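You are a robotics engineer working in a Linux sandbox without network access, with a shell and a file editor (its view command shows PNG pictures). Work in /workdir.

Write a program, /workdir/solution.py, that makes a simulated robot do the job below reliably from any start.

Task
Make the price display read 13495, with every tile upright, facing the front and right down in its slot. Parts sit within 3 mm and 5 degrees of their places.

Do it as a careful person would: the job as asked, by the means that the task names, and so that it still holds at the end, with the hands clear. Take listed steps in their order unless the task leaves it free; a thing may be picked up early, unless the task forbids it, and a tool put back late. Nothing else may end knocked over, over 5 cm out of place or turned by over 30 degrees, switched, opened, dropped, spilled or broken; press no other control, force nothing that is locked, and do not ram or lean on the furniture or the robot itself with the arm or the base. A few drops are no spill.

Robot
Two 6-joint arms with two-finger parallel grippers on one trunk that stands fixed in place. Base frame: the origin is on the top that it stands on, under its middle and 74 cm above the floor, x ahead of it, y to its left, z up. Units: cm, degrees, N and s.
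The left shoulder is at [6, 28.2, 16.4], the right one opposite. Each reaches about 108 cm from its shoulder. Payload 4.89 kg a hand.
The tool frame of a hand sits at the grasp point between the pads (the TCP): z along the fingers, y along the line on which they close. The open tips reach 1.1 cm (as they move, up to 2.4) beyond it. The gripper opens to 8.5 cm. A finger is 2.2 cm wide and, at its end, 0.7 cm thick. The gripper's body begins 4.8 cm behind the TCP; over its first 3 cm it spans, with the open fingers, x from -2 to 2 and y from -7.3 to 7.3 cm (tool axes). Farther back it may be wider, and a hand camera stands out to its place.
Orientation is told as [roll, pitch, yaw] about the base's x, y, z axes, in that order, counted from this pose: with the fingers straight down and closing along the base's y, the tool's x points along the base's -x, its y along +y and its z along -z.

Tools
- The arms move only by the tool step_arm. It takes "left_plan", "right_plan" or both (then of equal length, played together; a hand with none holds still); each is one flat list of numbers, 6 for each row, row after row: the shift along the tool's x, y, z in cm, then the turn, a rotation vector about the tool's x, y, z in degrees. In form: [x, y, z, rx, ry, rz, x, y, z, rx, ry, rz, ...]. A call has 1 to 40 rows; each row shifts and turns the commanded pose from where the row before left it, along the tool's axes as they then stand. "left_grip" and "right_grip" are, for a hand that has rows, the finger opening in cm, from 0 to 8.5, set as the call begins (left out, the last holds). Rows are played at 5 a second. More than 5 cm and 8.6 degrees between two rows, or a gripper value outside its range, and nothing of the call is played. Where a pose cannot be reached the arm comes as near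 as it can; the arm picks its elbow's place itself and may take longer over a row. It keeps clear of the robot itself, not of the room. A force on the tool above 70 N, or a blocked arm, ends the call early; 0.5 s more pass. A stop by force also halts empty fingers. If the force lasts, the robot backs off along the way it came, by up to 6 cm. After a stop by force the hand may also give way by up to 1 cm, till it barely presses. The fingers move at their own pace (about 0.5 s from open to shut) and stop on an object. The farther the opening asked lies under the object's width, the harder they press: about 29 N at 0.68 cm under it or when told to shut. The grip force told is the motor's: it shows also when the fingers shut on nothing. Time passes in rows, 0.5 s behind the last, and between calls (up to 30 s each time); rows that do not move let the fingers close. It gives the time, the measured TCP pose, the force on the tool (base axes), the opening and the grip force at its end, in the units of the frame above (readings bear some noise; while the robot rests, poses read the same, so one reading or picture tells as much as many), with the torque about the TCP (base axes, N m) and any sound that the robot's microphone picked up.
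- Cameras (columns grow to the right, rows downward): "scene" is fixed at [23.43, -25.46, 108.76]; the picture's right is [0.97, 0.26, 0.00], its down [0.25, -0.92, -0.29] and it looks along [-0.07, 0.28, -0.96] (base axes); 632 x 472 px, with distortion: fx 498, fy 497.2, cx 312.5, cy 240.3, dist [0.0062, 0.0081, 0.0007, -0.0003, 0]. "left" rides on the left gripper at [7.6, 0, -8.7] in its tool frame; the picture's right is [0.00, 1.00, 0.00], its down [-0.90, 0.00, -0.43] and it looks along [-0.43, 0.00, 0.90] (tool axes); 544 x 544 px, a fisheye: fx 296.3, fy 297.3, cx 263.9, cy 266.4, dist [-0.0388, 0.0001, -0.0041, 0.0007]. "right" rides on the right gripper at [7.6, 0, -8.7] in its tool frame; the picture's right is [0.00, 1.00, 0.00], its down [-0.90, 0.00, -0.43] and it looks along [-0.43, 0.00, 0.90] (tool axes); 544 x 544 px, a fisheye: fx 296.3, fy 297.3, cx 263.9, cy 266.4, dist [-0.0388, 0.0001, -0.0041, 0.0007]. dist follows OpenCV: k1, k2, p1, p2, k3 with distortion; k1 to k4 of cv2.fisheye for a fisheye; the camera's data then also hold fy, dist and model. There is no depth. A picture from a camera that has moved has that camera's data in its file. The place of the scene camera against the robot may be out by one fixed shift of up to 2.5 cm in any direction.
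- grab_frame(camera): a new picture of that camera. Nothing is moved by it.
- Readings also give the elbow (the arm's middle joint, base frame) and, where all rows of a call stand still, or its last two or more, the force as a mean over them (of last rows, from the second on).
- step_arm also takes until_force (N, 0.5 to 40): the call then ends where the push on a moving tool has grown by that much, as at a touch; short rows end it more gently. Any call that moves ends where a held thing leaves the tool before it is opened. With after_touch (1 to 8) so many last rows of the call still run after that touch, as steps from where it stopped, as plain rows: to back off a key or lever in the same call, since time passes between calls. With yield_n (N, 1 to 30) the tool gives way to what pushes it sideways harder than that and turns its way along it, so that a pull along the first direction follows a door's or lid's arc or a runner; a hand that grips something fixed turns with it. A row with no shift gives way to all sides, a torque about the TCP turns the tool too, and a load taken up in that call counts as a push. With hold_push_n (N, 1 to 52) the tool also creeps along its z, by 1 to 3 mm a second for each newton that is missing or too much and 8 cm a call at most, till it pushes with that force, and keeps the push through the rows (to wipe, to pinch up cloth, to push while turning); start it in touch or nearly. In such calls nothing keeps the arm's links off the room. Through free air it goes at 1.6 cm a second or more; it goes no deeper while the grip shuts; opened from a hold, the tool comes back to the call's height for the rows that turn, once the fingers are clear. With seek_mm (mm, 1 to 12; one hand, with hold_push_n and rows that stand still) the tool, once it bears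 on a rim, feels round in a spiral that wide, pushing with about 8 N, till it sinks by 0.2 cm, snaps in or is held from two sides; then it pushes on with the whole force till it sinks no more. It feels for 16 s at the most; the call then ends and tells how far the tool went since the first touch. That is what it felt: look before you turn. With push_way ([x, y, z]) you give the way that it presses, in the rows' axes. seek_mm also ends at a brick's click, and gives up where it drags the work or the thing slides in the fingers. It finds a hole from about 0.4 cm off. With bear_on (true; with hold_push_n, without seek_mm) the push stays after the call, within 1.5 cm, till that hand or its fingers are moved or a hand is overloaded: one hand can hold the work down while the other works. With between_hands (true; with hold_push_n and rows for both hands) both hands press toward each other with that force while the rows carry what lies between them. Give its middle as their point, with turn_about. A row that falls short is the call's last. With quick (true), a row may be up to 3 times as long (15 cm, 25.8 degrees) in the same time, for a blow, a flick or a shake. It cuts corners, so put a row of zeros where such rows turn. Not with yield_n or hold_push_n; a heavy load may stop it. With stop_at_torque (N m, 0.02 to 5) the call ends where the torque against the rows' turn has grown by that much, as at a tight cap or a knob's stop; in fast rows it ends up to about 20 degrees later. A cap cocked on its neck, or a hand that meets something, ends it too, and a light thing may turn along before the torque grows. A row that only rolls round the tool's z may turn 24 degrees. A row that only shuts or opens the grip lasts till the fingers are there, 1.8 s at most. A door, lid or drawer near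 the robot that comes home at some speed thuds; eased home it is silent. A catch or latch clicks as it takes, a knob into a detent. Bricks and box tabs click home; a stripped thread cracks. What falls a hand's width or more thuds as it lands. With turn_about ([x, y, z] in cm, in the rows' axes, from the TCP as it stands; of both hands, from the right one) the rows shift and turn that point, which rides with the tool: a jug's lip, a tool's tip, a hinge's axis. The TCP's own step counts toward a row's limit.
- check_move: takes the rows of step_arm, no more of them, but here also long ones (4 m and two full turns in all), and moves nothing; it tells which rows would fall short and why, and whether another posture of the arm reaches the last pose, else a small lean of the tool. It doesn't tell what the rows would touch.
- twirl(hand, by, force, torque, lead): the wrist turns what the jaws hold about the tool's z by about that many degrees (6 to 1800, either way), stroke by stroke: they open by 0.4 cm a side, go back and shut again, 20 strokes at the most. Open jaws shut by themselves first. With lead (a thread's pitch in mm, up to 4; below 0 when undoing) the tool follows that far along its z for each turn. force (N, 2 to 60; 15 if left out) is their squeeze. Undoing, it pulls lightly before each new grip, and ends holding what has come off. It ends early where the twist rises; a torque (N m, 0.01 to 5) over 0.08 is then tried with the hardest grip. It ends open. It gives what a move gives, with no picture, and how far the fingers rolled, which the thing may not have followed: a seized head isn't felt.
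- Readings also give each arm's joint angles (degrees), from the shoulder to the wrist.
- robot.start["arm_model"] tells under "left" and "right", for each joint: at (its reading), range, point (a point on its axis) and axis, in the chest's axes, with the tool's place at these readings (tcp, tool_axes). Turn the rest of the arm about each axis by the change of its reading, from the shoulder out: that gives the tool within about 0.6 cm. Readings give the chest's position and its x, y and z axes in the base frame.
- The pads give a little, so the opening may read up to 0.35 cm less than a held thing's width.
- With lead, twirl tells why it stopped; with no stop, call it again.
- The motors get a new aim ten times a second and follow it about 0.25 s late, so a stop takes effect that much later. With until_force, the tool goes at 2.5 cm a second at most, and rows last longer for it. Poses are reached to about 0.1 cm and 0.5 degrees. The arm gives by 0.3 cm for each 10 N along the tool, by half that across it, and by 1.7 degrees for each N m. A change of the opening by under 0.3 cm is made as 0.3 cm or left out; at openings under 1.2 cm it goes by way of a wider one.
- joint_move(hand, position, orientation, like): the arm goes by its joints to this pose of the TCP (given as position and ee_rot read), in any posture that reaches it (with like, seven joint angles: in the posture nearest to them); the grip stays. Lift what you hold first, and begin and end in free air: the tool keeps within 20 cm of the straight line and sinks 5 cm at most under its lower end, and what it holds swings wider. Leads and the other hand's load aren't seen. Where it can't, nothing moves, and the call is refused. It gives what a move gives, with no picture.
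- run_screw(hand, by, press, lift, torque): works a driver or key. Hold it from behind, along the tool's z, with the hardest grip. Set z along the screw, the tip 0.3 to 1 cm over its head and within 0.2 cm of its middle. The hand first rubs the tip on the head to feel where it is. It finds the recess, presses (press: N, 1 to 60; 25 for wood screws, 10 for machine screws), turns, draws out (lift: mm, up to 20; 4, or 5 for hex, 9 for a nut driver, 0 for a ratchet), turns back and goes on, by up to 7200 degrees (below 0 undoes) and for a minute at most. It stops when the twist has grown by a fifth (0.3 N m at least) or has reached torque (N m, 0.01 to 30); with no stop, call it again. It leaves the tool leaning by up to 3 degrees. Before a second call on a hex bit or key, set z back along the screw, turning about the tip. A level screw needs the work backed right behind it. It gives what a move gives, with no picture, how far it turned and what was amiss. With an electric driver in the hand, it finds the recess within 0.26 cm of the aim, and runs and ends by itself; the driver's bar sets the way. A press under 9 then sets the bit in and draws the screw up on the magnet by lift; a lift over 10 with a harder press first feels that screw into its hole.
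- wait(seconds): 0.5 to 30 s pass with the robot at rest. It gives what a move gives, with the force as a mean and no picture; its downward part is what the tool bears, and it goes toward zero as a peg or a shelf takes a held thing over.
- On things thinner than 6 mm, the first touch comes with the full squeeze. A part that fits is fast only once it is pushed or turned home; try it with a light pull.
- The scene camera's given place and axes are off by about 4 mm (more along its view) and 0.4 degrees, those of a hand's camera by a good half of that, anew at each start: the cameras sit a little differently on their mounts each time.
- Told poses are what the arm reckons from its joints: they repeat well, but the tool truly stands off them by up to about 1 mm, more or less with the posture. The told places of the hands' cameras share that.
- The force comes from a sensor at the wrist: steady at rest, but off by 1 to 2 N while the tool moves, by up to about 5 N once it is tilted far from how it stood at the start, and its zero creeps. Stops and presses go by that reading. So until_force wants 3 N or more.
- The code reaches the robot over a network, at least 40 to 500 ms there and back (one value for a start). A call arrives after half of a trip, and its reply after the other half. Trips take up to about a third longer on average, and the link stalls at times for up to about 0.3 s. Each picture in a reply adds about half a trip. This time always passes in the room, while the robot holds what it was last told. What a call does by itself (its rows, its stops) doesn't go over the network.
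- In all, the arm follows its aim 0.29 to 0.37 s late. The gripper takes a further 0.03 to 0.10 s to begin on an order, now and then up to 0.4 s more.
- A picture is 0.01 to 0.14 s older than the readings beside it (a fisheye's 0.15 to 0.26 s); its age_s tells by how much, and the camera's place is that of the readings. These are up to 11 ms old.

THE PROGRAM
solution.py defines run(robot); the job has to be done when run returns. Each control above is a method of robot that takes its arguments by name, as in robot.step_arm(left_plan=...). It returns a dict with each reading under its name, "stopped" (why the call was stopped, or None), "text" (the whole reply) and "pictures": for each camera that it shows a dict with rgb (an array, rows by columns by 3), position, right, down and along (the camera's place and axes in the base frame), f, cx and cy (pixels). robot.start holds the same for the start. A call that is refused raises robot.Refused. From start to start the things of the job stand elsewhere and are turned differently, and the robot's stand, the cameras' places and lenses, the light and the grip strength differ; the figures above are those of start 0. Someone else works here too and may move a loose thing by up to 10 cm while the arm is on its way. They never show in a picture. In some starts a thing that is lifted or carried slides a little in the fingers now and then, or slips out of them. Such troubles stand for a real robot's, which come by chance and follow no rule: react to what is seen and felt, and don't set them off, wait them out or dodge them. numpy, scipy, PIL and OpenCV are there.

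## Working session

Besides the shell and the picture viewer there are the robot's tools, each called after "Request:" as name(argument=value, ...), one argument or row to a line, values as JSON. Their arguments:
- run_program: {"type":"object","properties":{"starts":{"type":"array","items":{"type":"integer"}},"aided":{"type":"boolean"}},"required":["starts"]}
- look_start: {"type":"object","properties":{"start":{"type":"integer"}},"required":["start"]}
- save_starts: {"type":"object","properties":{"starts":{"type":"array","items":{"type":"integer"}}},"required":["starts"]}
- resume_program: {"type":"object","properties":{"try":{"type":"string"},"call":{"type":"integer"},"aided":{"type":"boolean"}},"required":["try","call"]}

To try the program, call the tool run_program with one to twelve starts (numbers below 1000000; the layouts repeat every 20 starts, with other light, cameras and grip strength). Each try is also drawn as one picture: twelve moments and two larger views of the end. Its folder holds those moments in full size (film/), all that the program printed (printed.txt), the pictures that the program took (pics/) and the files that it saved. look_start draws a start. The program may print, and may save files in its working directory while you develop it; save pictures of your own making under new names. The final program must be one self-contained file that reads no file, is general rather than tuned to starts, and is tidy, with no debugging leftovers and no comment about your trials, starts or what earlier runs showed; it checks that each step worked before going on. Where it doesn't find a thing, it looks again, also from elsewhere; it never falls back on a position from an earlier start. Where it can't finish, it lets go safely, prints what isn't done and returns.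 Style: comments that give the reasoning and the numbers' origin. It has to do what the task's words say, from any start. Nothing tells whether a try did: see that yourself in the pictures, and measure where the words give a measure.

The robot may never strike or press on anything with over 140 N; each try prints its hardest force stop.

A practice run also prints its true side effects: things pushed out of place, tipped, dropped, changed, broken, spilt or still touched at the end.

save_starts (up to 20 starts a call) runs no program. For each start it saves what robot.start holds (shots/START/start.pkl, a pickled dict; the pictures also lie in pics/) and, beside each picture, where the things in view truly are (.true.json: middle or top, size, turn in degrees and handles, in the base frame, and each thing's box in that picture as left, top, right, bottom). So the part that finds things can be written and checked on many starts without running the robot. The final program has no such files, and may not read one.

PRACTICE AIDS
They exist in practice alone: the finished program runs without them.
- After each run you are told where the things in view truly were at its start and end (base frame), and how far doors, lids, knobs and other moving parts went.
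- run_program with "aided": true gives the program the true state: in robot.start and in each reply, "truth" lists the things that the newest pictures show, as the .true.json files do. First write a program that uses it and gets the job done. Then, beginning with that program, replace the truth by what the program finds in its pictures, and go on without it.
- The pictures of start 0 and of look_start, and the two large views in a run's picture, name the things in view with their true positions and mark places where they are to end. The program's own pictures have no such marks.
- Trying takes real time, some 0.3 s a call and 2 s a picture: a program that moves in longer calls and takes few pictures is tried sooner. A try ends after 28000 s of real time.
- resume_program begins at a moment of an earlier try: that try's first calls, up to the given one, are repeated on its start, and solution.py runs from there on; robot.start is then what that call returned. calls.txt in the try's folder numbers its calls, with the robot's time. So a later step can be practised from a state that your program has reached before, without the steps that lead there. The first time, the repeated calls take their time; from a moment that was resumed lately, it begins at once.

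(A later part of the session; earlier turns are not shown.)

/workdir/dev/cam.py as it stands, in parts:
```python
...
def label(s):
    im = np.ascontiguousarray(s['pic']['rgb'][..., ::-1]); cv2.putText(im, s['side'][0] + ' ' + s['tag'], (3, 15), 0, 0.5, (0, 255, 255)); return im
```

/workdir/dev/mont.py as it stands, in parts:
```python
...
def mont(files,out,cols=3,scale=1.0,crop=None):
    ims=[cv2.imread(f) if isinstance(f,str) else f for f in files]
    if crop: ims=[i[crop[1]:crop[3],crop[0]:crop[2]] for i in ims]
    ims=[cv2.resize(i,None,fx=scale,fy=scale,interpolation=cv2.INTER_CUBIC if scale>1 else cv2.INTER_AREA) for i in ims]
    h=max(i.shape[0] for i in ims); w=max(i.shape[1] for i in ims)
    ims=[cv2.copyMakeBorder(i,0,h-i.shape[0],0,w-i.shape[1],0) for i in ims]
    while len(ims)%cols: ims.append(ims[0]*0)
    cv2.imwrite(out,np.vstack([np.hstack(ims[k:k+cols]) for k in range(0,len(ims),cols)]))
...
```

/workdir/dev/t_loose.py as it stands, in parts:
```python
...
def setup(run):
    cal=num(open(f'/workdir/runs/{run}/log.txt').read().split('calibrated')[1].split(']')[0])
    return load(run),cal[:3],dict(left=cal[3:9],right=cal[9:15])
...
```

```bash
cd /workdir && sed -n 331,610p dev/p_job.py; cat dev/summ.py dev/vlib.py dev/t_loose2.py dev/t_loose.py
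```

```text
        grasp = top_grasp(self.homes[digit], axes, flip, lean)
        if not (arm.move(raised(grasp, 16)) and arm.move(grasp, step=0.6, until_force=8)):
            arm.move(raised(arm.pose, 20))
            raise Setback('the fingers met something on their way to the tile')
        self.close_on(arm, 0.4, raised(grasp, 20))
        self.width = 0.4
        foot = foot_of(np.linalg.inv(frame(arm.point, arm.axes)) @ frame(centre, axes))
        self.carry(arm, raised(arm.pose, arm.pose[2] + 2.5), step=1.0)
        return arm, foot, flip, lean

    def sight_foot(self, arm, slot, foot, flip, lean, felt):
        show = self.showing_pose(foot, slot, flip, lean)
        self.carry(arm, raised(arm.pose, max(show[2], arm.pose[2])), show, step=3.0, rest=2)
        view, mount = self.look(arm, 'front'), self.mounts[arm.side]
        corner = self.lower_corner(foot, arm.point, arm.axes)
        drop = find_corner(view, mount, corner) or 0
        log('drop', drop)
        ray = corner - drop * UP - view.eye(mount)
        foot += drop * arm.axes.T @ (ray / ray[2] * felt - UP)
        return view

    def insert(self, slot, arm, foot, flip, lean):
        def above(z):
            return self.holding_pose(foot, self.in_slot(slot, z, *offset), flip, lean)

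        for attempt, offset in enumerate(SEARCH):
            if attempt < 2:
                view = self.sight_foot(arm, slot, foot, flip, lean, felt=attempt > 0)
                self.racked.pop(PRICE[slot], None)
                if not self.refit_display([view]):
                    return False
                self.carry(arm, above(CARRY_Z), above(16.5), step=2.0)
            if self.carry(arm, above(MOUTH_Z + 1.2), step=0.5, rest=2, until_force=5):
                if not self.refit_display([view, self.look(arm, 'hover')]):
                    return False
                self.carry(arm, above(MOUTH_Z + 0.8), rest=1)
                if self.carry(arm, above(MOUTH_Z - 1.4), step=0.2, until_force=5):
                    self.carry(arm, raised(arm.pose, MOUTH_Z + 0.25 + tips_height(lean)), step=0.4, until_force=7)
                    log('lowered', 'foot z', (arm.point + arm.axes @ foot)[2].round(2), arm.force)
                    self.let_go(arm)
                    return True
            self.carry(arm, arm.pose, rest=2)
            error = (arm.point + arm.axes @ foot)[2] - MOUTH_Z
            log('BLOCKED', slot, offset, 'error', round(error, 2), arm.force)
            foot -= error * arm.axes.T @ UP
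            self.carry(arm, raised(arm.pose, arm.pose[2] + 1.2))
        return False

    def let_go(self, arm):
        arm.move(arm.pose, grip=self.width + 1.6, rest=2)
        arm.move(raised(arm.pose, 22), step=1.5)

    def put_back(self, digit, arm, foot, flip, lean):
        def above(z):
            return pose([*self.homes[digit][:2] + 0.5 * np.array(offset), z] - axes_of(level) @ foot, *level[3:])

        level = pose([0, 0, 0], 90 + flip, lean)
        for attempt, offset in enumerate(SEARCH[1:]):
            if attempt == 0:
                self.carry(arm, raised(arm.pose, above(CARRY_Z)[2]), above(CARRY_Z), above(12), step=3.0)
            self.carry(arm, above(3.8), step=0.5, rest=1, until_force=5)
            self.carry(arm, above(1.0), step=0.2, until_force=5)
            log('put back', offset, (arm.point + arm.axes @ foot)[2], arm.force)
            if (arm.point + arm.axes @ foot)[2] < 1.7:
                break
            self.carry(arm, raised(arm.pose, arm.pose[2] + 1))
        self.let_go(arm)
        self.racked[digit] = self.homes[digit], np.eye(3)

    # ---- a tile that has fallen

    def seek_loose(self, digit):
        (x, middle), spot = self.racks(), self.lost_at[digit]
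        known, others, views, guesses = self.standing(), self.scenery() + display_boxes(self.display), [], []
        for centre in ([x - 3, spot[1]], [x + 4, spot[1]], [x - 3, middle + 20], [x - 3, middle - 20]):
            for heading, back, lean in ((-90, 8, 0), (0, 4, 0), (90, 8, 0), (165, 10, -10)):
                place = [*centre, 28] - back * turn(UP, heading)[:, 0]
                for arm in (self.arm, self.other(self.arm)):
                    if self.travel(arm, pose(place, heading if heading < 100 else -heading * arm.sign, lean), least=0.5, grip=8.5):
                        views.append(self.look(arm, 'lost'))
                        guesses += tile_shaped(views[-1], self.mounts[arm.side])
                        break
            fits, tried = [], list(known)
            for guess in guesses:
                if not any(same_place(guess, other, 1.0) for other in tried):
                    tried.append(guess)
                    fits.append(fit_tile(views, self.mounts, *guess, others))
            fits.sort(key=lambda found: -found[0])
            log('loose', len(guesses), len(fits), [(round(f[0], 2), f[1].round(2).tolist()) for f in fits[:4]])
            for share, *place in fits:
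                if share > 0.55 and not any(same_place(place, other, 2.0) for other in known):
                    read, tile = read_tile(views, self.mounts, frame(*place))
                    if read in (digit, None):
                        log('found', read, tile[:3].T.round(2).tolist())
                        return tile, read is not None
        raise Setback(f'tile {digit} is not to be seen')

    def hand_gap(self, tool, width):
        gaps = []
        for opening, backs in ((width, (0,)), (width + 1.2, (0, 1.5, 3.5, 6, 9))):
            balls = hand_balls(opening)
            points = np.array([(balls[:, :3] - back * UP) @ tool[:3, :3].T + tool[:3, 3] for back in backs])
            gaps.append((points[..., 2] - balls[:, 3]).min() + 0.3)
            gaps += [(box_gap(points, *box[1:]) - balls[:, 3]).min() for box in self.obstacles]
        return min(gaps)

    def best_holds(self, arm, slot):
        rated = []
        for flip, lean in HOLDS:
            delivery = self.delivery(slot, flip, lean)
            rated.append((self.clearance(arm, self.routes(arm, delivery[0])[-1] + delivery)[0], flip, lean))
        return [(flip, lean) for room, flip, lean in rated if room > 0]

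    def plan_pickup(self, slot, tile):
        self.obstacles = self.scenery() + display_boxes(self.display)
        holds, options = {arm: self.best_holds(arm, slot) for arm in self.arms}, []
        for merit, tool, width in loose_grasps():
            tool = tile @ tool
            if tool[2, 2] < -0.57:
                gap = self.hand_gap(tool, width)
                if gap > 0.1:
                    options.append((merit + min(gap, 0.6) - 0.3 * tool[2, 2], gap, tool, width))
        log('pickup options', len(options), {arm.side: h for arm, h in holds.items()})
        for _, gap, tool, width in sorted(options, key=lambda option: -option[0]):
            for arm in sorted(self.arms, key=lambda arm: -arm.sign * tile[1, 3]):
                grasp = arm.pose_at(tool)
                way = [raised(advanced(grasp, -9), 24), advanced(grasp, -9), grasp, raised(grasp, 26)]
                if holds[self.other(arm)] and self.route(arm, *way)[0] > 0:
                    self.park(self.other(arm))
                    if arm.can_follow(self.route(arm, *way)[2] + way):
                        log('=== pickup', arm.side, grasp.round(1), width, 'gap', round(gap, 2), (np.linalg.inv(tile) @ tool)[:3].T.round(2).tolist())
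                        return arm, way, width, holds
        raise Setback('the fingers have no room to take the fallen tile')

    def meet(self, arm, held, visit):
        guest, relative = self.other(arm), held @ visit
        self.park(guest)
        down, across = UP + relative[:3, 2] - [0.05, 0, 0], UP - relative[:3, 2]
        for swing in (0, 25, -25, 50, -50):
            axes = Rotation.align_vectors([turn(UP, swing) @ [0, -arm.sign, 0], -UP], [unit(across), unit(down)], [100, 1])[0].as_matrix()
            for ahead in (6, 14):
                tool = frame([self.racks()[0] + ahead, 0, 28] - axes @ held[:3, 3], axes)
                room, joints, way = self.route(arm, arm.pose_at(tool))
                goal = guest.pose_at(tool @ relative)
                guest_room, _, guest_way = self.route(guest, advanced(goal, -8), idle_joints=joints) if room > 0 else (room, None, None)
                log('meet', swing, ahead, round(room, 1), round(guest_room, 1), way[-1].round(), goal.round())
                if guest_room > 0 and arm.can_follow(way) and self.carry(arm, *way, step=3.0, rest=2):
                    if guest.can_follow(guest_way + [goal]) and guest.move(*guest_way, grip=3.0):
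                        return goal
                    self.park(guest)
        return None

    def turn_right_way(self, arm, held, digit):
        guest = self.other(arm)
        visit = frame([6, 0, 9], np.array([[1, 0, 0], [0, -1, 0], [0, 0, -1]]).T)
        for turned in sorted(ALIKE, key=lambda turned: -(held @ turned)[2, 0] + 0.1 * (held @ turned)[2, 2]):
            goal = self.meet(arm, held, turned @ visit)
            if goal is not None and guest.move(goal, rest=2):
                tool = frame(arm.point, arm.axes)
                read, tile = read_tile([self.look(guest, 'turn')], self.mounts, tool @ held)
                guest.move(advanced(goal, -8))
                if read == digit:
                    return np.linalg.inv(tool) @ tile
        raise Setback('the digit on the fallen tile cannot be read')

    def hand_over(self, arm, held, holds):
        guest = self.other(arm)
        for flip, lean in holds:
            goal = self.meet(arm, held, top_frame(flip, lean))
            if goal is not None:
                guest.move(advanced(goal, -4.5))
                self.carry(arm, arm.pose)
                if not guest.move(goal, step=0.5, until_force=6):
                    guest.move(advanced(goal, -8))
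                    continue
                self.close_on(guest, 0.4, advanced(goal, -8))
                self.look(guest, 'over'); self.look(arm, 'over')  #dbg
                foot = foot_of(np.linalg.inv(frame(guest.point, guest.axes)) @ frame(arm.point, arm.axes) @ held)
                arm.move(arm.pose, grip=self.width + 1.6, rest=2)
                arm.move(advanced(arm.pose, -10), step=2.0)
                self.width, self.arm = 0.4, guest
                self.park(arm)
                self.carry(guest, *self.route(guest, self.showing_pose(foot, PRICE.index(self.digit), flip, lean))[2], step=3.0)
                return guest, foot, flip, lean
        raise Setback('the hands cannot pass the tile on')

    def take_fallen(self, slot):
        digit = PRICE[slot]
        tile, read = self.seek_loose(digit)
        arm, (high, near, grasp, lifted), width, holds = self.plan_pickup(slot, tile)
        if not (self.travel(arm, high, grip=width + 1.2) and arm.move(near, advanced(grasp, -5), step=2.0)):
            raise Setback('the arm did not get to the fallen tile')
        if not arm.move(advanced(grasp, 0.8 if width > 1 else 0), step=0.3, until_force=4):
            arm.move(advanced(arm.pose, -0.4), rest=1)
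        log('depth', ((arm.point - grasp[:3]) @ arm.axes[:, 2]).round(2))
        self.close_on(arm, width, near)
        self.look(arm, 'gripped')  #dbg
        self.width, grasp = width, arm.pose
        held = np.linalg.inv(frame(arm.point, axes_of(grasp))) @ tile
        held[1, 3] = 0
        self.carry(arm, raised(grasp, grasp[2] + 2.5), step=0.6)
        self.carry(arm, raised(grasp, lifted[2]), step=2.0)
        try:
            if not read:
                held = self.turn_right_way(arm, held, digit)
            for flip, lean in holds[arm]:
                if np.allclose(held[:3, :3] @ top_frame(flip, lean)[:3, :3], np.eye(3), atol=0.05):
                    self.park(self.other(arm))
                    self.carry(arm, *self.route(arm, self.showing_pose(foot_of(held), slot, flip, lean))[2], step=3.0)
                    return arm, foot_of(held), flip, lean
            return self.hand_over(arm, held, holds[self.other(arm)])
        except Setback:
            if self.arm is arm and abs(arm.opening - width) < 0.5 and self.travel(arm, raised(grasp, lifted[2])):
                arm.move(grasp, step=0.5, until_force=5)
                self.let_go(arm)
            raise

    # ---- the whole job

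    def place(self, slot):
        digit = self.digit = PRICE[slot]
        for _, front in SURVEYS:
            if digit not in self.homes:
                self.note_tiles(self.views_from(self.arms, front))
        if digit not in self.homes:
            raise Setback(f'tile {digit} is not to be seen')
        taken = self.take_from_rack(slot) if digit in self.racked else self.take_fallen(slot)
        if not self.insert(slot, *taken):
            self.put_back(digit, *taken)
            raise Setback(f'tile {digit} did not find its slot')
        self.lost_at[digit] = self.in_slot(slot, 0)
        self.heights[slot] = np.inf

    def press_home(self, slot):
        top = self.in_slot(slot, FLOOR_Z + 10 + TIPS)
        options = [(self.route(arm, goal)[0], arm, goal) for arm in self.arms for flip in (0, -180)
                   for goal in [pose(top + (self.heights[slot] + 2) * UP, self.display[2] + flip, 0)]]
        _, arm, goal = max(options, key=lambda option: option[0])
        if not self.travel(arm, goal, grip=0.0):
            raise Setback('no arm reaches the tile that stands proud')
        arm.move(raised(goal, top[2] - 0.3), step=0.3, until_force=10)
        arm.move(raised(goal, 24), step=1.5)

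    def undone(self):
        return [slot for slot in range(len(PRICE)) if self.heights.get(slot, np.inf) > 0.2]

    def attempt(self, step, *arguments):
        try:
            step(*arguments)
            return True
        except (Setback, self.robot.Refused) as why:
            print('Setback:', why)
            log('SETBACK', why)
            return False

    def work(self):
        for arm in sorted(self.arms, key=lambda arm: arm.point[1] * arm.sign):
            arm.move(self.ready(arm), self.parked(arm))
        if not any(self.attempt(self.calibrate) for _ in range(3)):
            return
        tries = [0] * len(PRICE)
        while self.attempt(self.read_display):
            open_slots = [slot for slot in self.undone() if tries[slot] < 8]
            if not open_slots:
                return
            slot = min(open_slots, key=lambda slot: tries[slot] // 4)
            tries[slot] += 1
            self.attempt(self.press_home if slot in self.heights else self.place, slot)


def run(robot):
    job = Job(robot)
    job.work()
    for arm in job.arms:
        job.attempt(job.park, arm)
    print(f'Not done: digits {[PRICE[slot] for slot in job.undone()]} are not down in their slots.' if job.undone() else 'Done.')
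import sys,glob,re,os
for d in sorted(glob.glob(f'/workdir/runs/{sys.argv[1]}_start*'),key=lambda d:int(d.split('start')[1])):
    L=open(d+'/log.txt').read().split('\n') if os.path.exists(d+'/log.txt') else []
    g=lambda k:[l for l in L if l.startswith(k)]
    sh=[float(l.split()[-1]) for l in g('refit')]
    drops=[round(float(l.split()[1]),1) for l in g('drop')]
    cal=re.findall(r'\] ([\d.]+) (\d+)\n',open(d+'/log.txt').read())
    print(d.split('/')[-1],'cal',[(round(float(a),2),b) for a,b in cal][:3],'minshare',min(sh[1:] or [0]),'drops',[x for x in drops if abs(x)>.45],'rooms',min([float(l.split()[-1]) for l in g('=== plan')] or [9]),'blocked',len(g('BLOCKED')),'miss',sum('MISS' in l for l in L),[l[8:60] for l in g('SETBACK')],open(d+'/printed.txt').read().strip().split('\n')[-1][:60])
import sys; sys.path.insert(0,'/workdir/dev')
import numpy as np, cv2, pickle, time
from scipy.ndimage import gaussian_filter, gaussian_filter1d, maximum_filter1d
np.set_printoptions(suppress=True,linewidth=170,precision=3)
from cam import load,label,bright,grid
from mont import mont
def log(*a): pass
exec(open('/workdir/dev/p_motion.py').read()); exec(open('/workdir/dev/p_vision.py').read())
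def view(s,camera=False):
    if camera:
        p=s['pic']; A=np.array([p['right'],p['down'],p['along']]).T@LENS_AXES.T
        return View(s['side'],p,p['position']-A@LENS_AT,A,s['opening'])
    return View(s['side'],s['pic'],s['point'],s['axes'],s['opening'])
RUNS=[f'007_start{i}' for i in range(10)]+[f'008_start{i}' for i in (0,1,4,10,11,12,13,14)]+['005_start4','005_start16']
def tiles_truth(T,grow=0.0):
    out=[]
    for k,t in T.items():
        if 'tile' in k:
            h=np.array([2.85,.2,5])+grow if t['size'][2]>5 else np.array(t['size'])/2
            out.append((WHITE,np.array(t['centre']),turn(UP,t['yaw']),-h,h))
    return out
from t_loose import *
def scene(S,disp,T):
    T0={}
    for s in S[:4]: T0.update(s['T'])
    homes=[np.array(t['centre']) for k,t in T0.items() if 'tile' in k]; x=np.mean([h[0] for h in homes])
    ok=lambda t:t.get('tilt',0)<5 and min(abs(t['centre'][2]-5.8),abs(t['centre'][2]-10))<.2
    known=[(np.array(t['centre']),turn(UP,t['yaw']-90)) for k,t in T.items() if 'tile' in k and ok(t)]
    loose={k[6:-5]:t for k,t in T.items() if 'tile' in k and not ok(t)}
    others=[(WOOD,np.array([x,h[1],0]),np.eye(3),np.array([-2.25,-5.3,0]),np.array([2.25,5.3,2.65])) for h in homes]+[(WHITE,c,A,-HALF_TILE,HALF_TILE) for c,A in known]+display_boxes(disp)
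    return known,loose,others
def groups(run):
    S,disp,M=setup(run); T={}; G=[]; cur=[]; seen=set()
    for s in S:
        T.update(s['T'])
        if s['tag']=='lost':
            cur.append(s)
        elif cur:
            key=tuple(sorted((k,tuple(np.round(t['centre']))) for k,t in T1.items()))
            if key not in seen: G.append((cur[:4],T1))
            seen.add(key); cur=[]
        if len(cur)<=4: T1=dict(T)
    return [(g,M,*scene(S,disp,T)) for g,T in G]
if __name__=='__main__':
  for run in sys.argv[1:]:
    for gi,(g,M,known,loose,others) in enumerate(groups(run)[:7]):
        V=[view(s) for s in g]; t0=time.time()
        guesses=[p for v in V for p in tile_shaped(v,M[v.side])]; tried=list(known); fits=[]
        for p in guesses:
            if not any(same_place(p,o,1.0) for o in tried):
                tried.append(p); fits.append(fit_tile(V,M,*p,others))
        fits=[f for f in fits if not any(same_place(f[1:],o,2.0) for o in known) and f[1][2]-np.abs(f[2][2])@HALF_TILE>-0.5]
        out=[]
        for k,t in loose.items():
            m=[f for f in fits if np.linalg.norm(f[1]-t['centre'])<0.7]
            if m:
                b=max(m,key=lambda f:f[0]); out.append(f"{k} {b[0]:.2f} e{(b[1]-t['centre']).round(1)} t{np.degrees(np.arccos(abs(b[2][2,2]))):.0f}/{t.get('tilt')} r{np.degrees(np.arcsin(abs(b[2][2,1]))):.0f}")
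            else: out.append(f"{k} MISS {t['centre']} t{t.get('tilt')}")
        false=sorted([f for f in fits if all(np.linalg.norm(f[1]-t['centre'])>0.7 for t in loose.values())],key=lambda f:-f[0])[:2]
        print(run[4:],gi,f'y{g[1]["point"][1]:.0f} {time.time()-t0:.0f}s','; '.join(out),'| false',[(round(float(f[0]),2),f[1].round().tolist()) for f in false])
from vlib import *
import re
names={1:'one',3:'three',4:'four',9:'nine',5:'five',2:'two',7:'seven',8:'eight'}
num=lambda t:np.array([float(v) for v in re.findall(r'-?\d+\.?\d*(?:e[-+]\d+)?',t)])
def setup(run):
    cal=num(open(f'/workdir/runs/{run}/log.txt').read().split('calibrated')[1].split(']')[0])
    return load(run),cal[:3],dict(left=cal[3:9],right=cal[9:15])
def draw(im,v,mount,c,A,col):
    P=np.array([c+A@(HALF_TILE*[0,a,b]) for a,b in ((1,1),(-1,1),(-1,-1),(1,-1),(1,1))])
    P=np.concatenate([np.linspace(a,b,6) for a,b in zip(P,P[1:])])
    cv2.polylines(im,[(v.pixels(P,mount)*16).astype(np.int32)],False,col,1,cv2.LINE_AA,4)
if __name__=='__main__':
  for st in (2,3,6,7,13,15,18,29):
    S,disp,M=setup(f'011_start{st}'); A=[s for s in S if s['tag']=='all']; V=[view(s) for s in A]
    T={}
    for s in A: T.update(s['T'])
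    t0=time.time(); C=[p for v in V for p in tile_shaped(v,M[v.side])]; t1=time.time()
    others=[(HAND,)+b[1:] for b in display_boxes(disp)]
    print(st,len(V),len(C),round(t1-t0,1))
    for k,t in T.items():
        if 'tile' in k and (t.get('tilt',0)>5 or abs(t['centre'][2]-5.8)>.2):
            near=sorted(C,key=lambda p:np.linalg.norm(p[0]-t['centre']))[:4]
            t0=time.time();R=[fit_tile(V,M,*p,others) for p in near]
            b=max(R,key=lambda r:r[0])
            print('   ',k[6:-5],t['centre'],t.get('tilt'),'| nearest',[round(np.linalg.norm(p[0]-t['centre']),1) for p in near],'share',[round(r[0],2) for r in R],'err',(b[1]-t['centre']).round(2),'tilt',round(np.degrees(np.arccos(abs(b[2][2,2])))),round((time.time()-t0)/4,2))
```

```bash
cd /workdir && grep -nE "^(meet|read tile|SETBACK|=== pickup|found|depth|DROP)" runs/012_start7/log.txt | cut -c1-220 | head -70; cat dev/cam.py | head -40; cat dev/mont.py
```

```text
49:DROP 1 [24.15 -8.34 27.21] 11 13
52:SETBACK the tile slipped out of the fingers
60:SETBACK tile 1 does not stand in its rack
73:read tile 0.2 4
74:found None [[0.0, -0.03, -1.0], [-0.25, 0.97, -0.03], [0.97, 0.25, -0.01], [37.1, -1.68, 0.38]]
77:=== pickup right [ 34.2  -2.4   2.3 194.3  -0.3   1.8] 5.7 gap 0.48 [[0.0, -0.0, 1.0], [0.0, -1.0, -0.0], [1.0, 0.0, 0.0], [-1.86, 0.0, -3.0]]
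83:depth 0.07
86:SETBACK the fingers did not close on the tile
99:read tile 0.19 4
100:found None [[0.01, -0.06, -1.0], [0.29, -0.96, 0.06], [-0.96, -0.29, 0.01], [37.28, -1.85, 0.25]]
102:=== pickup right [ 34.4  -2.6   2.1 196.8  -0.5   3.3] 5.7 gap 0.27 [[0.0, 0.0, -1.0], [-0.0, 1.0, -0.0], [1.0, -0.0, 0.0], [-1.86, 0.0, 3.0]]
108:depth -0.16
111:SETBACK the fingers did not close on the tile
126:DROP 3 [29.87  8.28 27.24] 11 18
129:SETBACK the tile slipped out of the fingers
137:SETBACK tile 3 does not stand in its rack
150:read tile 0.24 4
151:found None [[-0.01, 0.04, -1.0], [0.31, -0.95, -0.04], [-0.95, -0.31, -0.01], [37.28, -1.83, 0.4]]
154:=== pickup right [ 34.   -3.    2.5 198.2  15.3  -2.5] 5.7 gap 0.39 [[-0.26, -0.0, -0.97], [0.0, 1.0, -0.0], [0.97, -0.0, -0.26], [-2.08, 0.0, 3.51]]
160:depth 0.05
163:SETBACK the fingers did not close on the tile
176:read tile 0.4 4
177:found None [[0.97, 0.03, 0.23], [0.05, 0.94, -0.34], [-0.23, 0.34, 0.91], [40.88, -22.68, 3.51]]
179:=== pickup right [ 42.4 -21.8   6.3  -3.2  45.6 -19.7] 5.7 gap 0.55 [[-0.5, 0.0, 0.87], [0.0, 1.0, -0.0], [-0.87, -0.0, -0.5], [2.15, 0.0, 2.48]]
184:depth 0.69
187:SETBACK the fingers did not close on the tile
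201:DROP 4 [31.75 -4.18 27.1 ] 7 13
204:SETBACK the tile slipped out of the fingers
212:SETBACK tile 4 does not stand in its rack
225:read tile 0.96 4
226:found 4 [[-0.0, -0.04, 1.0], [0.1, 0.99, 0.04], [-0.99, 0.1, 0.0], [31.26, -11.94, 0.24]]
228:=== pickup right [ 30.8 -12.    2.3 174.1  14.8  -2.4] 5.7 gap 0.37 [[0.26, 0.0, -0.97], [0.0, -1.0, -0.0], [-0.97, 0.0, -0.26], [2.08, 0.0, 0.51]]
234:depth -0.09
237:SETBACK the fingers did not close on the tile
250:read tile 0.96 4
251:found 4 [[0.0, -0.05, 1.0], [0.1, 0.99, 0.05], [-0.99, 0.1, 0.01], [31.37, -11.4, 0.25]]
253:=== pickup right [ 30.9 -11.5   2.3 174.2  14.6  -3. ] 5.7 gap 0.35 [[0.26, -0.0, -0.97], [-0.0, -1.0, 0.0], [-0.97, -0.0, -0.26], [2.08, -0.0, 0.51]]
259:depth -0.14
262:SETBACK the fingers did not close on the tile
276:DROP 9 [ 38.33 -29.41  27.15] 3 20
279:SETBACK the tile slipped out of the fingers
287:SETBACK tile 9 does not stand in its rack
300:read tile 0.16 4
301:found None [[0.0, 0.04, -1.0], [0.64, 0.76, 0.03], [0.76, -0.64, -0.02], [46.5, -52.33, 0.28]]
303:=== pickup right [ 46.1 -52.1   2.4 -40.2 -13.8   1.7] 5.7 gap 0.47 [[0.26, 0.0, -0.97], [0.0, 1.0, 0.0], [0.97, -0.0, 0.26], [-2.08, -0.0, -0.51]]
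309:depth -0.05
312:SETBACK the fingers did not close on the tile
325:read tile 0.26 2
326:found None [[0.0, 0.04, -1.0], [0.65, 0.76, 0.03], [0.76, -0.65, -0.02], [46.97, -51.96, 0.25]]
328:=== pickup right [ 46.6 -51.7   2.3 -40.6 -13.8   1.8] 5.7 gap 0.44 [[0.26, -0.0, -0.97], [0.0, 1.0, 0.0], [0.97, 0.0, 0.26], [-2.08, 0.0, -0.51]]
334:depth -0.2
337:SETBACK the fingers did not close on the tile
351:DROP 5 [29.48 12.16 27.13] 8 11
354:SETBACK the tile slipped out of the fingers
362:SETBACK tile 5 does not stand in its rack
375:read tile 0.33 7
376:found None [[-0.01, 0.05, -1.0], [0.29, -0.96, -0.05], [-0.96, -0.29, -0.0], [37.22, -1.33, 0.28]]
378:=== pickup right [ 33.9  -2.5   2.3 196.9  15.3  -3. ] 5.7 gap 0.35 [[-0.26, 0.0, -0.97], [-0.0, 1.0, -0.0], [0.97, -0.0, -0.26], [-2.08, 0.0, 3.51]]
384:depth -0.16
387:SETBACK the fingers did not close on the tile
400:read tile 0.96 4
401:read tile 0.29 7
402:found None [[-0.01, 0.06, -1.0], [0.26, -0.96, -0.06], [-0.97, -0.26, -0.0], [37.27, -0.88, 0.27]]
404:=== pickup right [ 33.9  -1.9   2.3 194.8  15.3  -3.6] 5.7 gap 0.32 [[-0.26, 0.0, -0.97], [0.0, 1.0, -0.0], [0.97, 0.0, -0.26], [-2.08, -0.0, 3.51]]
410:depth -0.19
413:SETBACK the fingers did not close on the tile
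426:read tile 0.2 7
427:found None [[-0.0, 0.04, -1.0], [0.65, 0.76, 0.03], [0.76, -0.65, -0.03], [48.0, -45.56, 0.32]]
429:=== pickup right [ 47.6 -45.3   2.4 -40.5 -13.4   1.7] 5.7 gap 0.51 [[0.26, -0.0, -0.97], [-0.0, 1.0, -0.0], [0.97, 0.0, 0.26], [-2.08, 0.0, -0.51]]
435:depth 0.02
import numpy as np, cv2, pickle
def project(pic, P):
    P = np.asarray(P, float)
    M = np.array([pic['right'], pic['down'], pic['along']], float)
    q = (P - pic['position']) @ M.T
    x, y, z = q[..., 0], q[..., 1], q[..., 2]
    k = pic['dist']
    if pic['model'] == 'fisheye':
        r = np.maximum(np.hypot(x, y), 1e-9); t = np.arctan2(r, z); t2 = t * t
        s = t * (1 + t2 * (k[0] + t2 * (k[1] + t2 * (k[2] + t2 * k[3])))) / r
        a, b = x * s, y * s
    else:
        x, y = x / z, y / z; r2 = x * x + y * y
        s = 1 + r2 * (k[0] + r2 * (k[1] + r2 * k[4]))
        a = x * s + 2 * k[2] * x * y + k[3] * (r2 + 2 * x * x); b = y * s + k[2] * (r2 + 2 * y * y) + 2 * k[3] * x * y
    return np.stack([pic['f'] * a + pic['cx'], pic['fy'] * b + pic['cy']], -1)
def rect(pic, o, e1, e2, r1, r2, res, interp=cv2.INTER_CUBIC):
    a = np.arange(r1[0], r1[1], res); b = np.arange(r2[0], r2[1], res)
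    P = o + a[None, :, None] * e1 + b[:, None, None] * e2
    uv = project(pic, P).astype(np.float32)
    return cv2.remap(pic['rgb'], uv[..., 0], uv[..., 1], interp)
def grid(im, r1, r2, res, step=1.0, sgn=1):
    im = np.ascontiguousarray(im[..., ::-1])
    for v in np.arange(np.ceil(r1[0] / step) * step, r1[1], step):
        x = int(round((v - r1[0]) / res)); cv2.line(im, (x, 0), (x, 10), (0, 0, 255)); cv2.putText(im, f'{v:g}', (x + 2, 20), 0, 0.4, (0, 0, 255))
    for v in np.arange(np.ceil(r2[0] / step) * step, r2[1], step):
        y = int(round((v - r2[0]) / res)); cv2.line(im, (0, y), (10, y), (0, 0, 255)); cv2.putText(im, f'{sgn*v:g}', (12, y + 4), 0, 0.4, (0, 0, 255))
    return im
def bright(im, g=0.55): return (255 * (im / 255.0) ** g).astype(np.uint8)
def load(run):
    out = []
    with open(f'/workdir/runs/{run}/shots.pkl', 'rb') as f:
        while True:
            try: s = pickle.load(f)
            except EOFError: break
            s['pic']['rgb'] = cv2.imdecode(s['pic']['rgb'], 1); s['T'] = {t['name']: t for t in s['truth'] or []}; out.append(s)
    return out
def label(s):
    im = np.ascontiguousarray(s['pic']['rgb'][..., ::-1]); cv2.putText(im, s['side'][0] + ' ' + s['tag'], (3, 15), 0, 0.5, (0, 255, 255)); return im
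import sys,cv2,numpy as np
def mont(files,out,cols=3,scale=1.0,crop=None):
    ims=[cv2.imread(f) if isinstance(f,str) else f for f in files]
    if crop: ims=[i[crop[1]:crop[3],crop[0]:crop[2]] for i in ims]
    ims=[cv2.resize(i,None,fx=scale,fy=scale,interpolation=cv2.INTER_CUBIC if scale>1 else cv2.INTER_AREA) for i in ims]
    h=max(i.shape[0] for i in ims); w=max(i.shape[1] for i in ims)
    ims=[cv2.copyMakeBorder(i,0,h-i.shape[0],0,w-i.shape[1],0) for i in ims]
    while len(ims)%cols: ims.append(ims[0]*0)
    cv2.imwrite(out,np.vstack([np.hstack(ims[k:k+cols]) for k in range(0,len(ims),cols)]))
if __name__=='__main__':
    mont(sys.argv[3:],'/workdir/pics/m.png',int(sys.argv[1]),float(sys.argv[2]))
```

```bash
cd /workdir && grep -nE -B0 "^(meet|read tile|SETBACK|=== pickup|found|depth)" runs/012_start7/log.txt | cut -c1-200 | grep -n -B9 "cannot be read" | head -44; cd dev; python - <<'E'
from t_loose import *
S,disp,M=setup('012_start7')
T=[s for s in S if s['tag']=='turn']
print(len(T))
mont([label(s) for s in T[:8]],'/workdir/pics/m.png',4,0.6)
for s in T[:8]:
    print(s['side'],s['point'],{k:(t['centre'],t.get('tilt')) for k,t in s['T'].items() if 'tile' in k and t['centre'][2]>15})
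E
```

```text
141-483:meet -25 14 12.8 -0.9 [  52.   -1.   30. -115.   38.    0.] [53.  1. 39. 65. 37. -0.]
142-484:meet 50 6 13.0 -0.9 [ 46.  -1.  30. -40.  38.  -0.] [ 44.   0.  39. 140.  37.   0.]
143-485:meet 50 14 12.3 -0.9 [ 54.  -1.  30. -40.  38.  -0.] [ 52.   0.  39. 140.  37.   0.]
144-486:meet -50 6 -inf -inf [  44.   -1.   30. -140.   38.    0.] [46.  0. 39. 40. 37. -0.]
145-487:meet -50 14 13.1 -0.9 [  52.   -1.   30. -140.   38.    0.] [54.  0. 39. 40. 37. -0.]
146-488:meet 0 6 10.8 10.4 [ 45.  -2.  29.  90. -52.   0.] [45.  3. 38. 90. 53.  0.]
147---
148-492:read tile 0.33 6
149---
150:501:SETBACK the digit on the fallen tile cannot be read
--
172-546:meet -25 14 12.9 -1.0 [  53.   -1.   30. -115.   38.    0.] [53.  1. 39. 65. 37. -0.]
173-547:meet 50 6 13.0 -1.0 [ 46.  -1.  30. -40.  38.  -0.] [ 44.   0.  39. 140.  37.   0.]
174-548:meet 50 14 12.4 -1.0 [ 54.  -1.  30. -40.  38.  -0.] [ 52.   0.  39. 140.  37.   0.]
175-549:meet -50 6 -inf -inf [  44.   -1.   30. -140.   38.    0.] [46.  0. 39. 40. 37. -0.]
176-550:meet -50 14 13.1 -1.0 [  52.   -1.   30. -140.   38.    0.] [54.  0. 39. 40. 37. -0.]
177-551:meet 0 6 10.8 10.5 [ 45.  -2.  29.  90. -52.  -0.] [45.  3. 38. 90. 53. -0.]
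178---
179-555:read tile 0.36 3
180---
181:564:SETBACK the digit on the fallen tile cannot be read
--
203-609:meet -25 14 12.9 -0.9 [  52.   -1.   30. -115.   38.    0.] [53.  1. 39. 65. 37. -0.]
204-610:meet 50 6 13.0 -0.9 [ 46.  -1.  30. -40.  38.  -0.] [ 44.   0.  39. 140.  37.   0.]
205-611:meet 50 14 12.4 -0.9 [ 54.  -1.  30. -40.  38.  -0.] [ 52.   0.  39. 140.  37.   0.]
206-612:meet -50 6 -inf -inf [  44.   -1.   30. -140.   38.    0.] [46.  0. 39. 40. 37. -0.]
207-613:meet -50 14 13.2 -0.9 [  52.   -1.   30. -140.   38.    0.] [54.  0. 39. 40. 37. -0.]
208-614:meet 0 6 10.9 10.3 [ 45.  -2.  29.  90. -52.   0.] [45.  3. 38. 90. 53.  0.]
209---
210-618:read tile 0.33 3
211---
212:627:SETBACK the digit on the fallen tile cannot be read
--
296-830:meet -25 14 12.7 -0.8 [  52.   -1.   30. -115.   38.    0.] [53.  1. 39. 65. 37. -0.]
297-831:meet 50 6 12.9 -0.8 [ 46.  -1.  30. -40.  38.  -0.] [ 44.   0.  39. 140.  37.   0.]
298-832:meet 50 14 12.3 -0.8 [ 54.  -1.  30. -40.  38.  -0.] [ 52.   0.  39. 140.  37.   0.]
299-833:meet -50 6 -inf -inf [  44.   -1.   30. -140.   38.    0.] [46.  0. 39. 40. 37. -0.]
300-834:meet -50 14 13.0 -0.8 [  52.   -1.   30. -140.   38.    0.] [54.  0. 39. 40. 37. -0.]
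301-835:meet 0 6 10.7 10.5 [ 45.  -2.  30.  90. -52.  -0.] [45.  3. 38. 90. 53. -0.]
302---
303-839:read tile 0.24 4
304---
305:848:SETBACK the digit on the fallen tile cannot be read
12
left [44.99 10.26 31.43] {'digit nine tile': ([45.1, 0.1, 28.0], 39)}
left [45.01 10.77 28.69] {'digit nine tile': ([45.1, -0.1, 27.9], 129)}
left [45.    3.52 38.22] {'digit nine tile': ([45.1, 0.0, 27.9], 129)}
left [44.93 10.27 31.44] {'digit nine tile': ([45.0, 0.2, 28.0], 39)}
left [45.06 10.79 28.68] {'digit nine tile': ([45.1, -0.1, 27.8], 129)}
left [45.02  3.52 38.22] {'digit nine tile': ([45.1, -0.1, 27.8], 129)}
left [44.97 10.25 31.42] {'digit nine tile': ([45.1, 0.1, 28.1], 38)}
left [45.   10.74 28.73] {'digit nine tile': ([45.1, 0.0, 27.8], 128)}
```

View /workdir/pics/m.png

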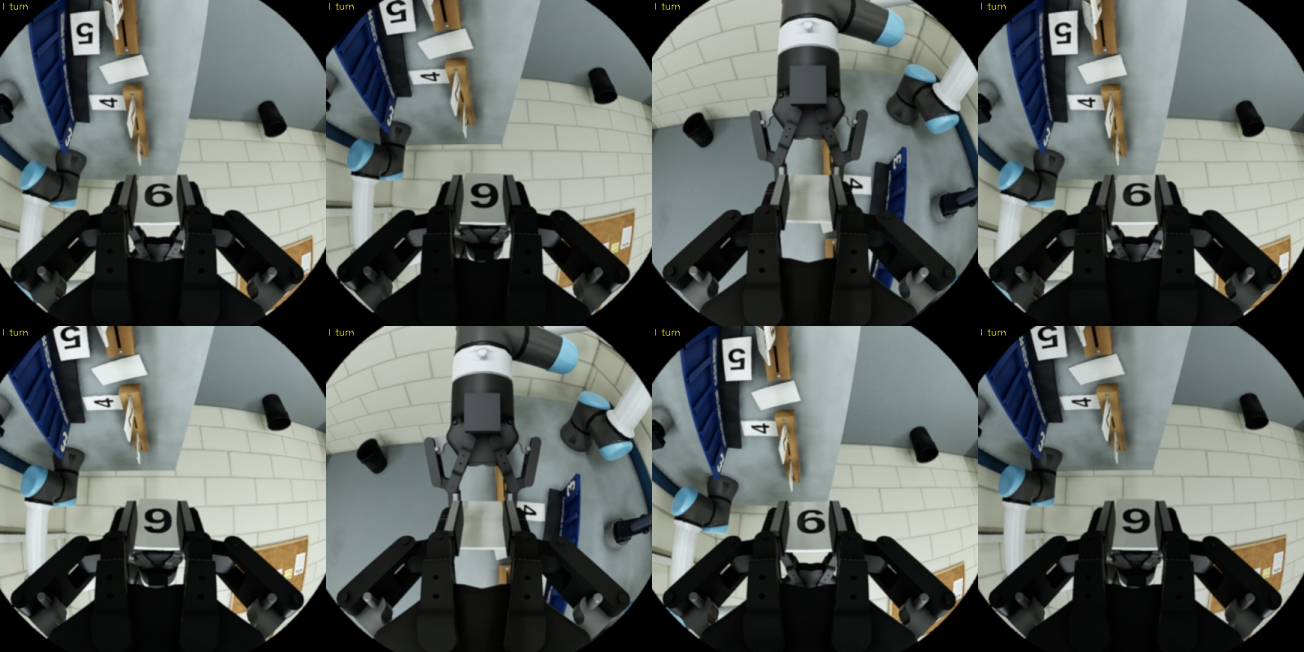

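```bash
cd /workdir && sed -n 426,502p runs/012_start7/log.txt | grep -vE "^(move|meet)" | cut -c1-200; grep -c . runs/012_start7/log.txt; grep -E "^(read tile|SETBACK|found|DROP|lowered)" runs/012_start7/log.txt | tail -42 | cut -c1-130
```

```text
read tile 0.2 7
found None [[-0.0, 0.04, -1.0], [0.65, 0.76, 0.03], [0.76, -0.65, -0.03], [48.0, -45.56, 0.32]]
pickup options 65 {'left': [(0, 0), (-180, 0), (0, -15), (-180, -15), (0, -30), (-180, -30)], 'right': [(0, 0), (-180, 0), (-180, -15), (-180, -30)]}
=== pickup right [ 47.6 -45.3   2.4 -40.5 -13.4   1.7] 5.7 gap 0.51 [[0.26, -0.0, -0.97], [-0.0, 1.0, -0.0], [0.97, 0.0, 0.26], [-2.08, 0.0, -0.51]]
travel right [ 45.9 -44.2  24.  -40.5 -13.4   1.7] room 4.9 1
depth 0.02
SETBACK the fingers did not close on the tile
travel right [ 43.2  -3.1  24.  155.7 -40.    0. ] room 5.3 1
refit [ 0.04  0.01 -0.04] [23.82  1.84 75.67] share 0.73
travel right [ 36.   -0.3  28.  -90.    0.    0. ] room 12.2 1
travel right [32.  -8.4 28.   0.   0.   0. ] room 8.7 1
travel right [ 36.  -16.4  28.   90.    0.    0. ] room 7.9 1
travel right [ 45.7 -10.9  28.  165.  -10.    0. ] room 11.5 1
loose 134 92 [(np.float64(1.0), [48.5, -45.24, 0.26]), (np.float64(1.0), [48.49, -45.19, 0.34]), (np.float64(0.98), [48.49, -45.23, 0.27]), (np.float64(0.98), [48.49, -45.22, 0.29])]
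read tile 0.33 7
found None [[-0.0, 0.04, -1.0], [0.66, 0.75, 0.03], [0.75, -0.66, -0.03], [48.5, -45.24, 0.26]]
pickup options 65 {'left': [(0, 0), (-180, 0), (0, -15), (-180, -15), (0, -30), (-180, -30)], 'right': [(0, 0), (-180, 0), (-180, -15), (-180, -30)]}
=== pickup right [ 48.1 -45.    2.3 -41.4 -13.5   1.4] 5.7 gap 0.46 [[0.26, -0.0, -0.97], [0.0, 1.0, -0.0], [0.97, 0.0, 0.26], [-2.08, 0.0, -0.51]]
travel right [ 46.4 -43.8  24.  -41.4 -13.5   1.4] room 5.0 1
depth 0.01
read tile 0.94 9
read tile 0.97 9
read tile 0.33 6
travel right [ 48.1 -45.   26.  -41.4 -13.5   1.4] room 4.9 1
SETBACK the digit on the fallen tile cannot be read
travel right [ 43.2  -3.1  24.  155.7 -40.    0. ] room 5.3 1
1080
read tile 0.32 2
found None [[0.01, 0.04, -1.0], [0.66, 0.75, 0.04], [0.75, -0.66, -0.02], [48.62, -44.44, 0.65]]
SETBACK the fingers did not close on the tile
read tile 0.23 6
found None [[0.14, 0.01, -0.99], [0.6, 0.79, 0.1], [0.78, -0.61, 0.11], [49.62, -41.97, 2.08]]
SETBACK the fingers did not close on the tile
read tile 0.28 4
found None [[0.02, -0.01, -1.0], [0.62, 0.78, 0.0], [0.78, -0.62, 0.02], [51.1, -43.01, -0.09]]
read tile 0.93 6
read tile 0.95 6
read tile 0.24 4
SETBACK the digit on the fallen tile cannot be read
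read tile 0.41 9
found None [[0.07, 0.0, -1.0], [0.61, 0.79, 0.04], [0.79, -0.61, 0.05], [50.77, -42.23, 0.78]]
SETBACK the fingers did not close on the tile
read tile 0.36 7
found None [[-0.05, -0.02, -1.0], [0.63, 0.78, -0.04], [0.78, -0.63, -0.03], [51.15, -41.96, 0.23]]
SETBACK the fingers did not close on the tile
read tile 0.33 7
found None [[-0.91, -0.34, 0.25], [0.41, -0.84, 0.34], [0.1, 0.41, 0.91], [-2.73, -18.75, 10.9]]
SETBACK the fingers did not close on the tile
read tile 0.21 4
found None [[-0.05, -0.01, -1.0], [0.62, 0.78, -0.03], [0.78, -0.62, -0.03], [50.87, -42.36, 0.25]]
SETBACK the fingers did not close on the tile
read tile 0.11 9
found None [[-0.04, -0.02, -1.0], [-0.61, -0.79, 0.04], [-0.79, 0.61, 0.02], [50.6, -42.87, 0.3]]
SETBACK the fingers did not close on the tile
read tile 0.12 7
found None [[-0.0, 0.06, -1.0], [-0.15, 0.99, 0.06], [0.99, 0.15, 0.01], [37.45, 1.48, 0.2]]
SETBACK the fingers did not close on the tile
read tile 0.17 4
found None [[-0.0, 0.04, -1.0], [-0.11, 0.99, 0.04], [0.99, 0.11, 0.0], [37.52, 1.7, 0.41]]
SETBACK the fingers did not close on the tile
read tile 0.95 4
read tile 0.95 4
read tile 0.14 1
found None [[0.01, 0.05, -1.0], [-0.03, 1.0, 0.05], [1.0, 0.03, 0.01], [37.52, 2.1, 0.42]]
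SETBACK the fingers did not close on the tile
read tile 0.95 4
read tile 0.14 4
found None [[0.0, 0.04, -1.0], [0.05, 1.0, 0.04], [1.0, -0.05, 0.0], [37.67, 2.12, 0.34]]
SETBACK the fingers did not close on the tile
```

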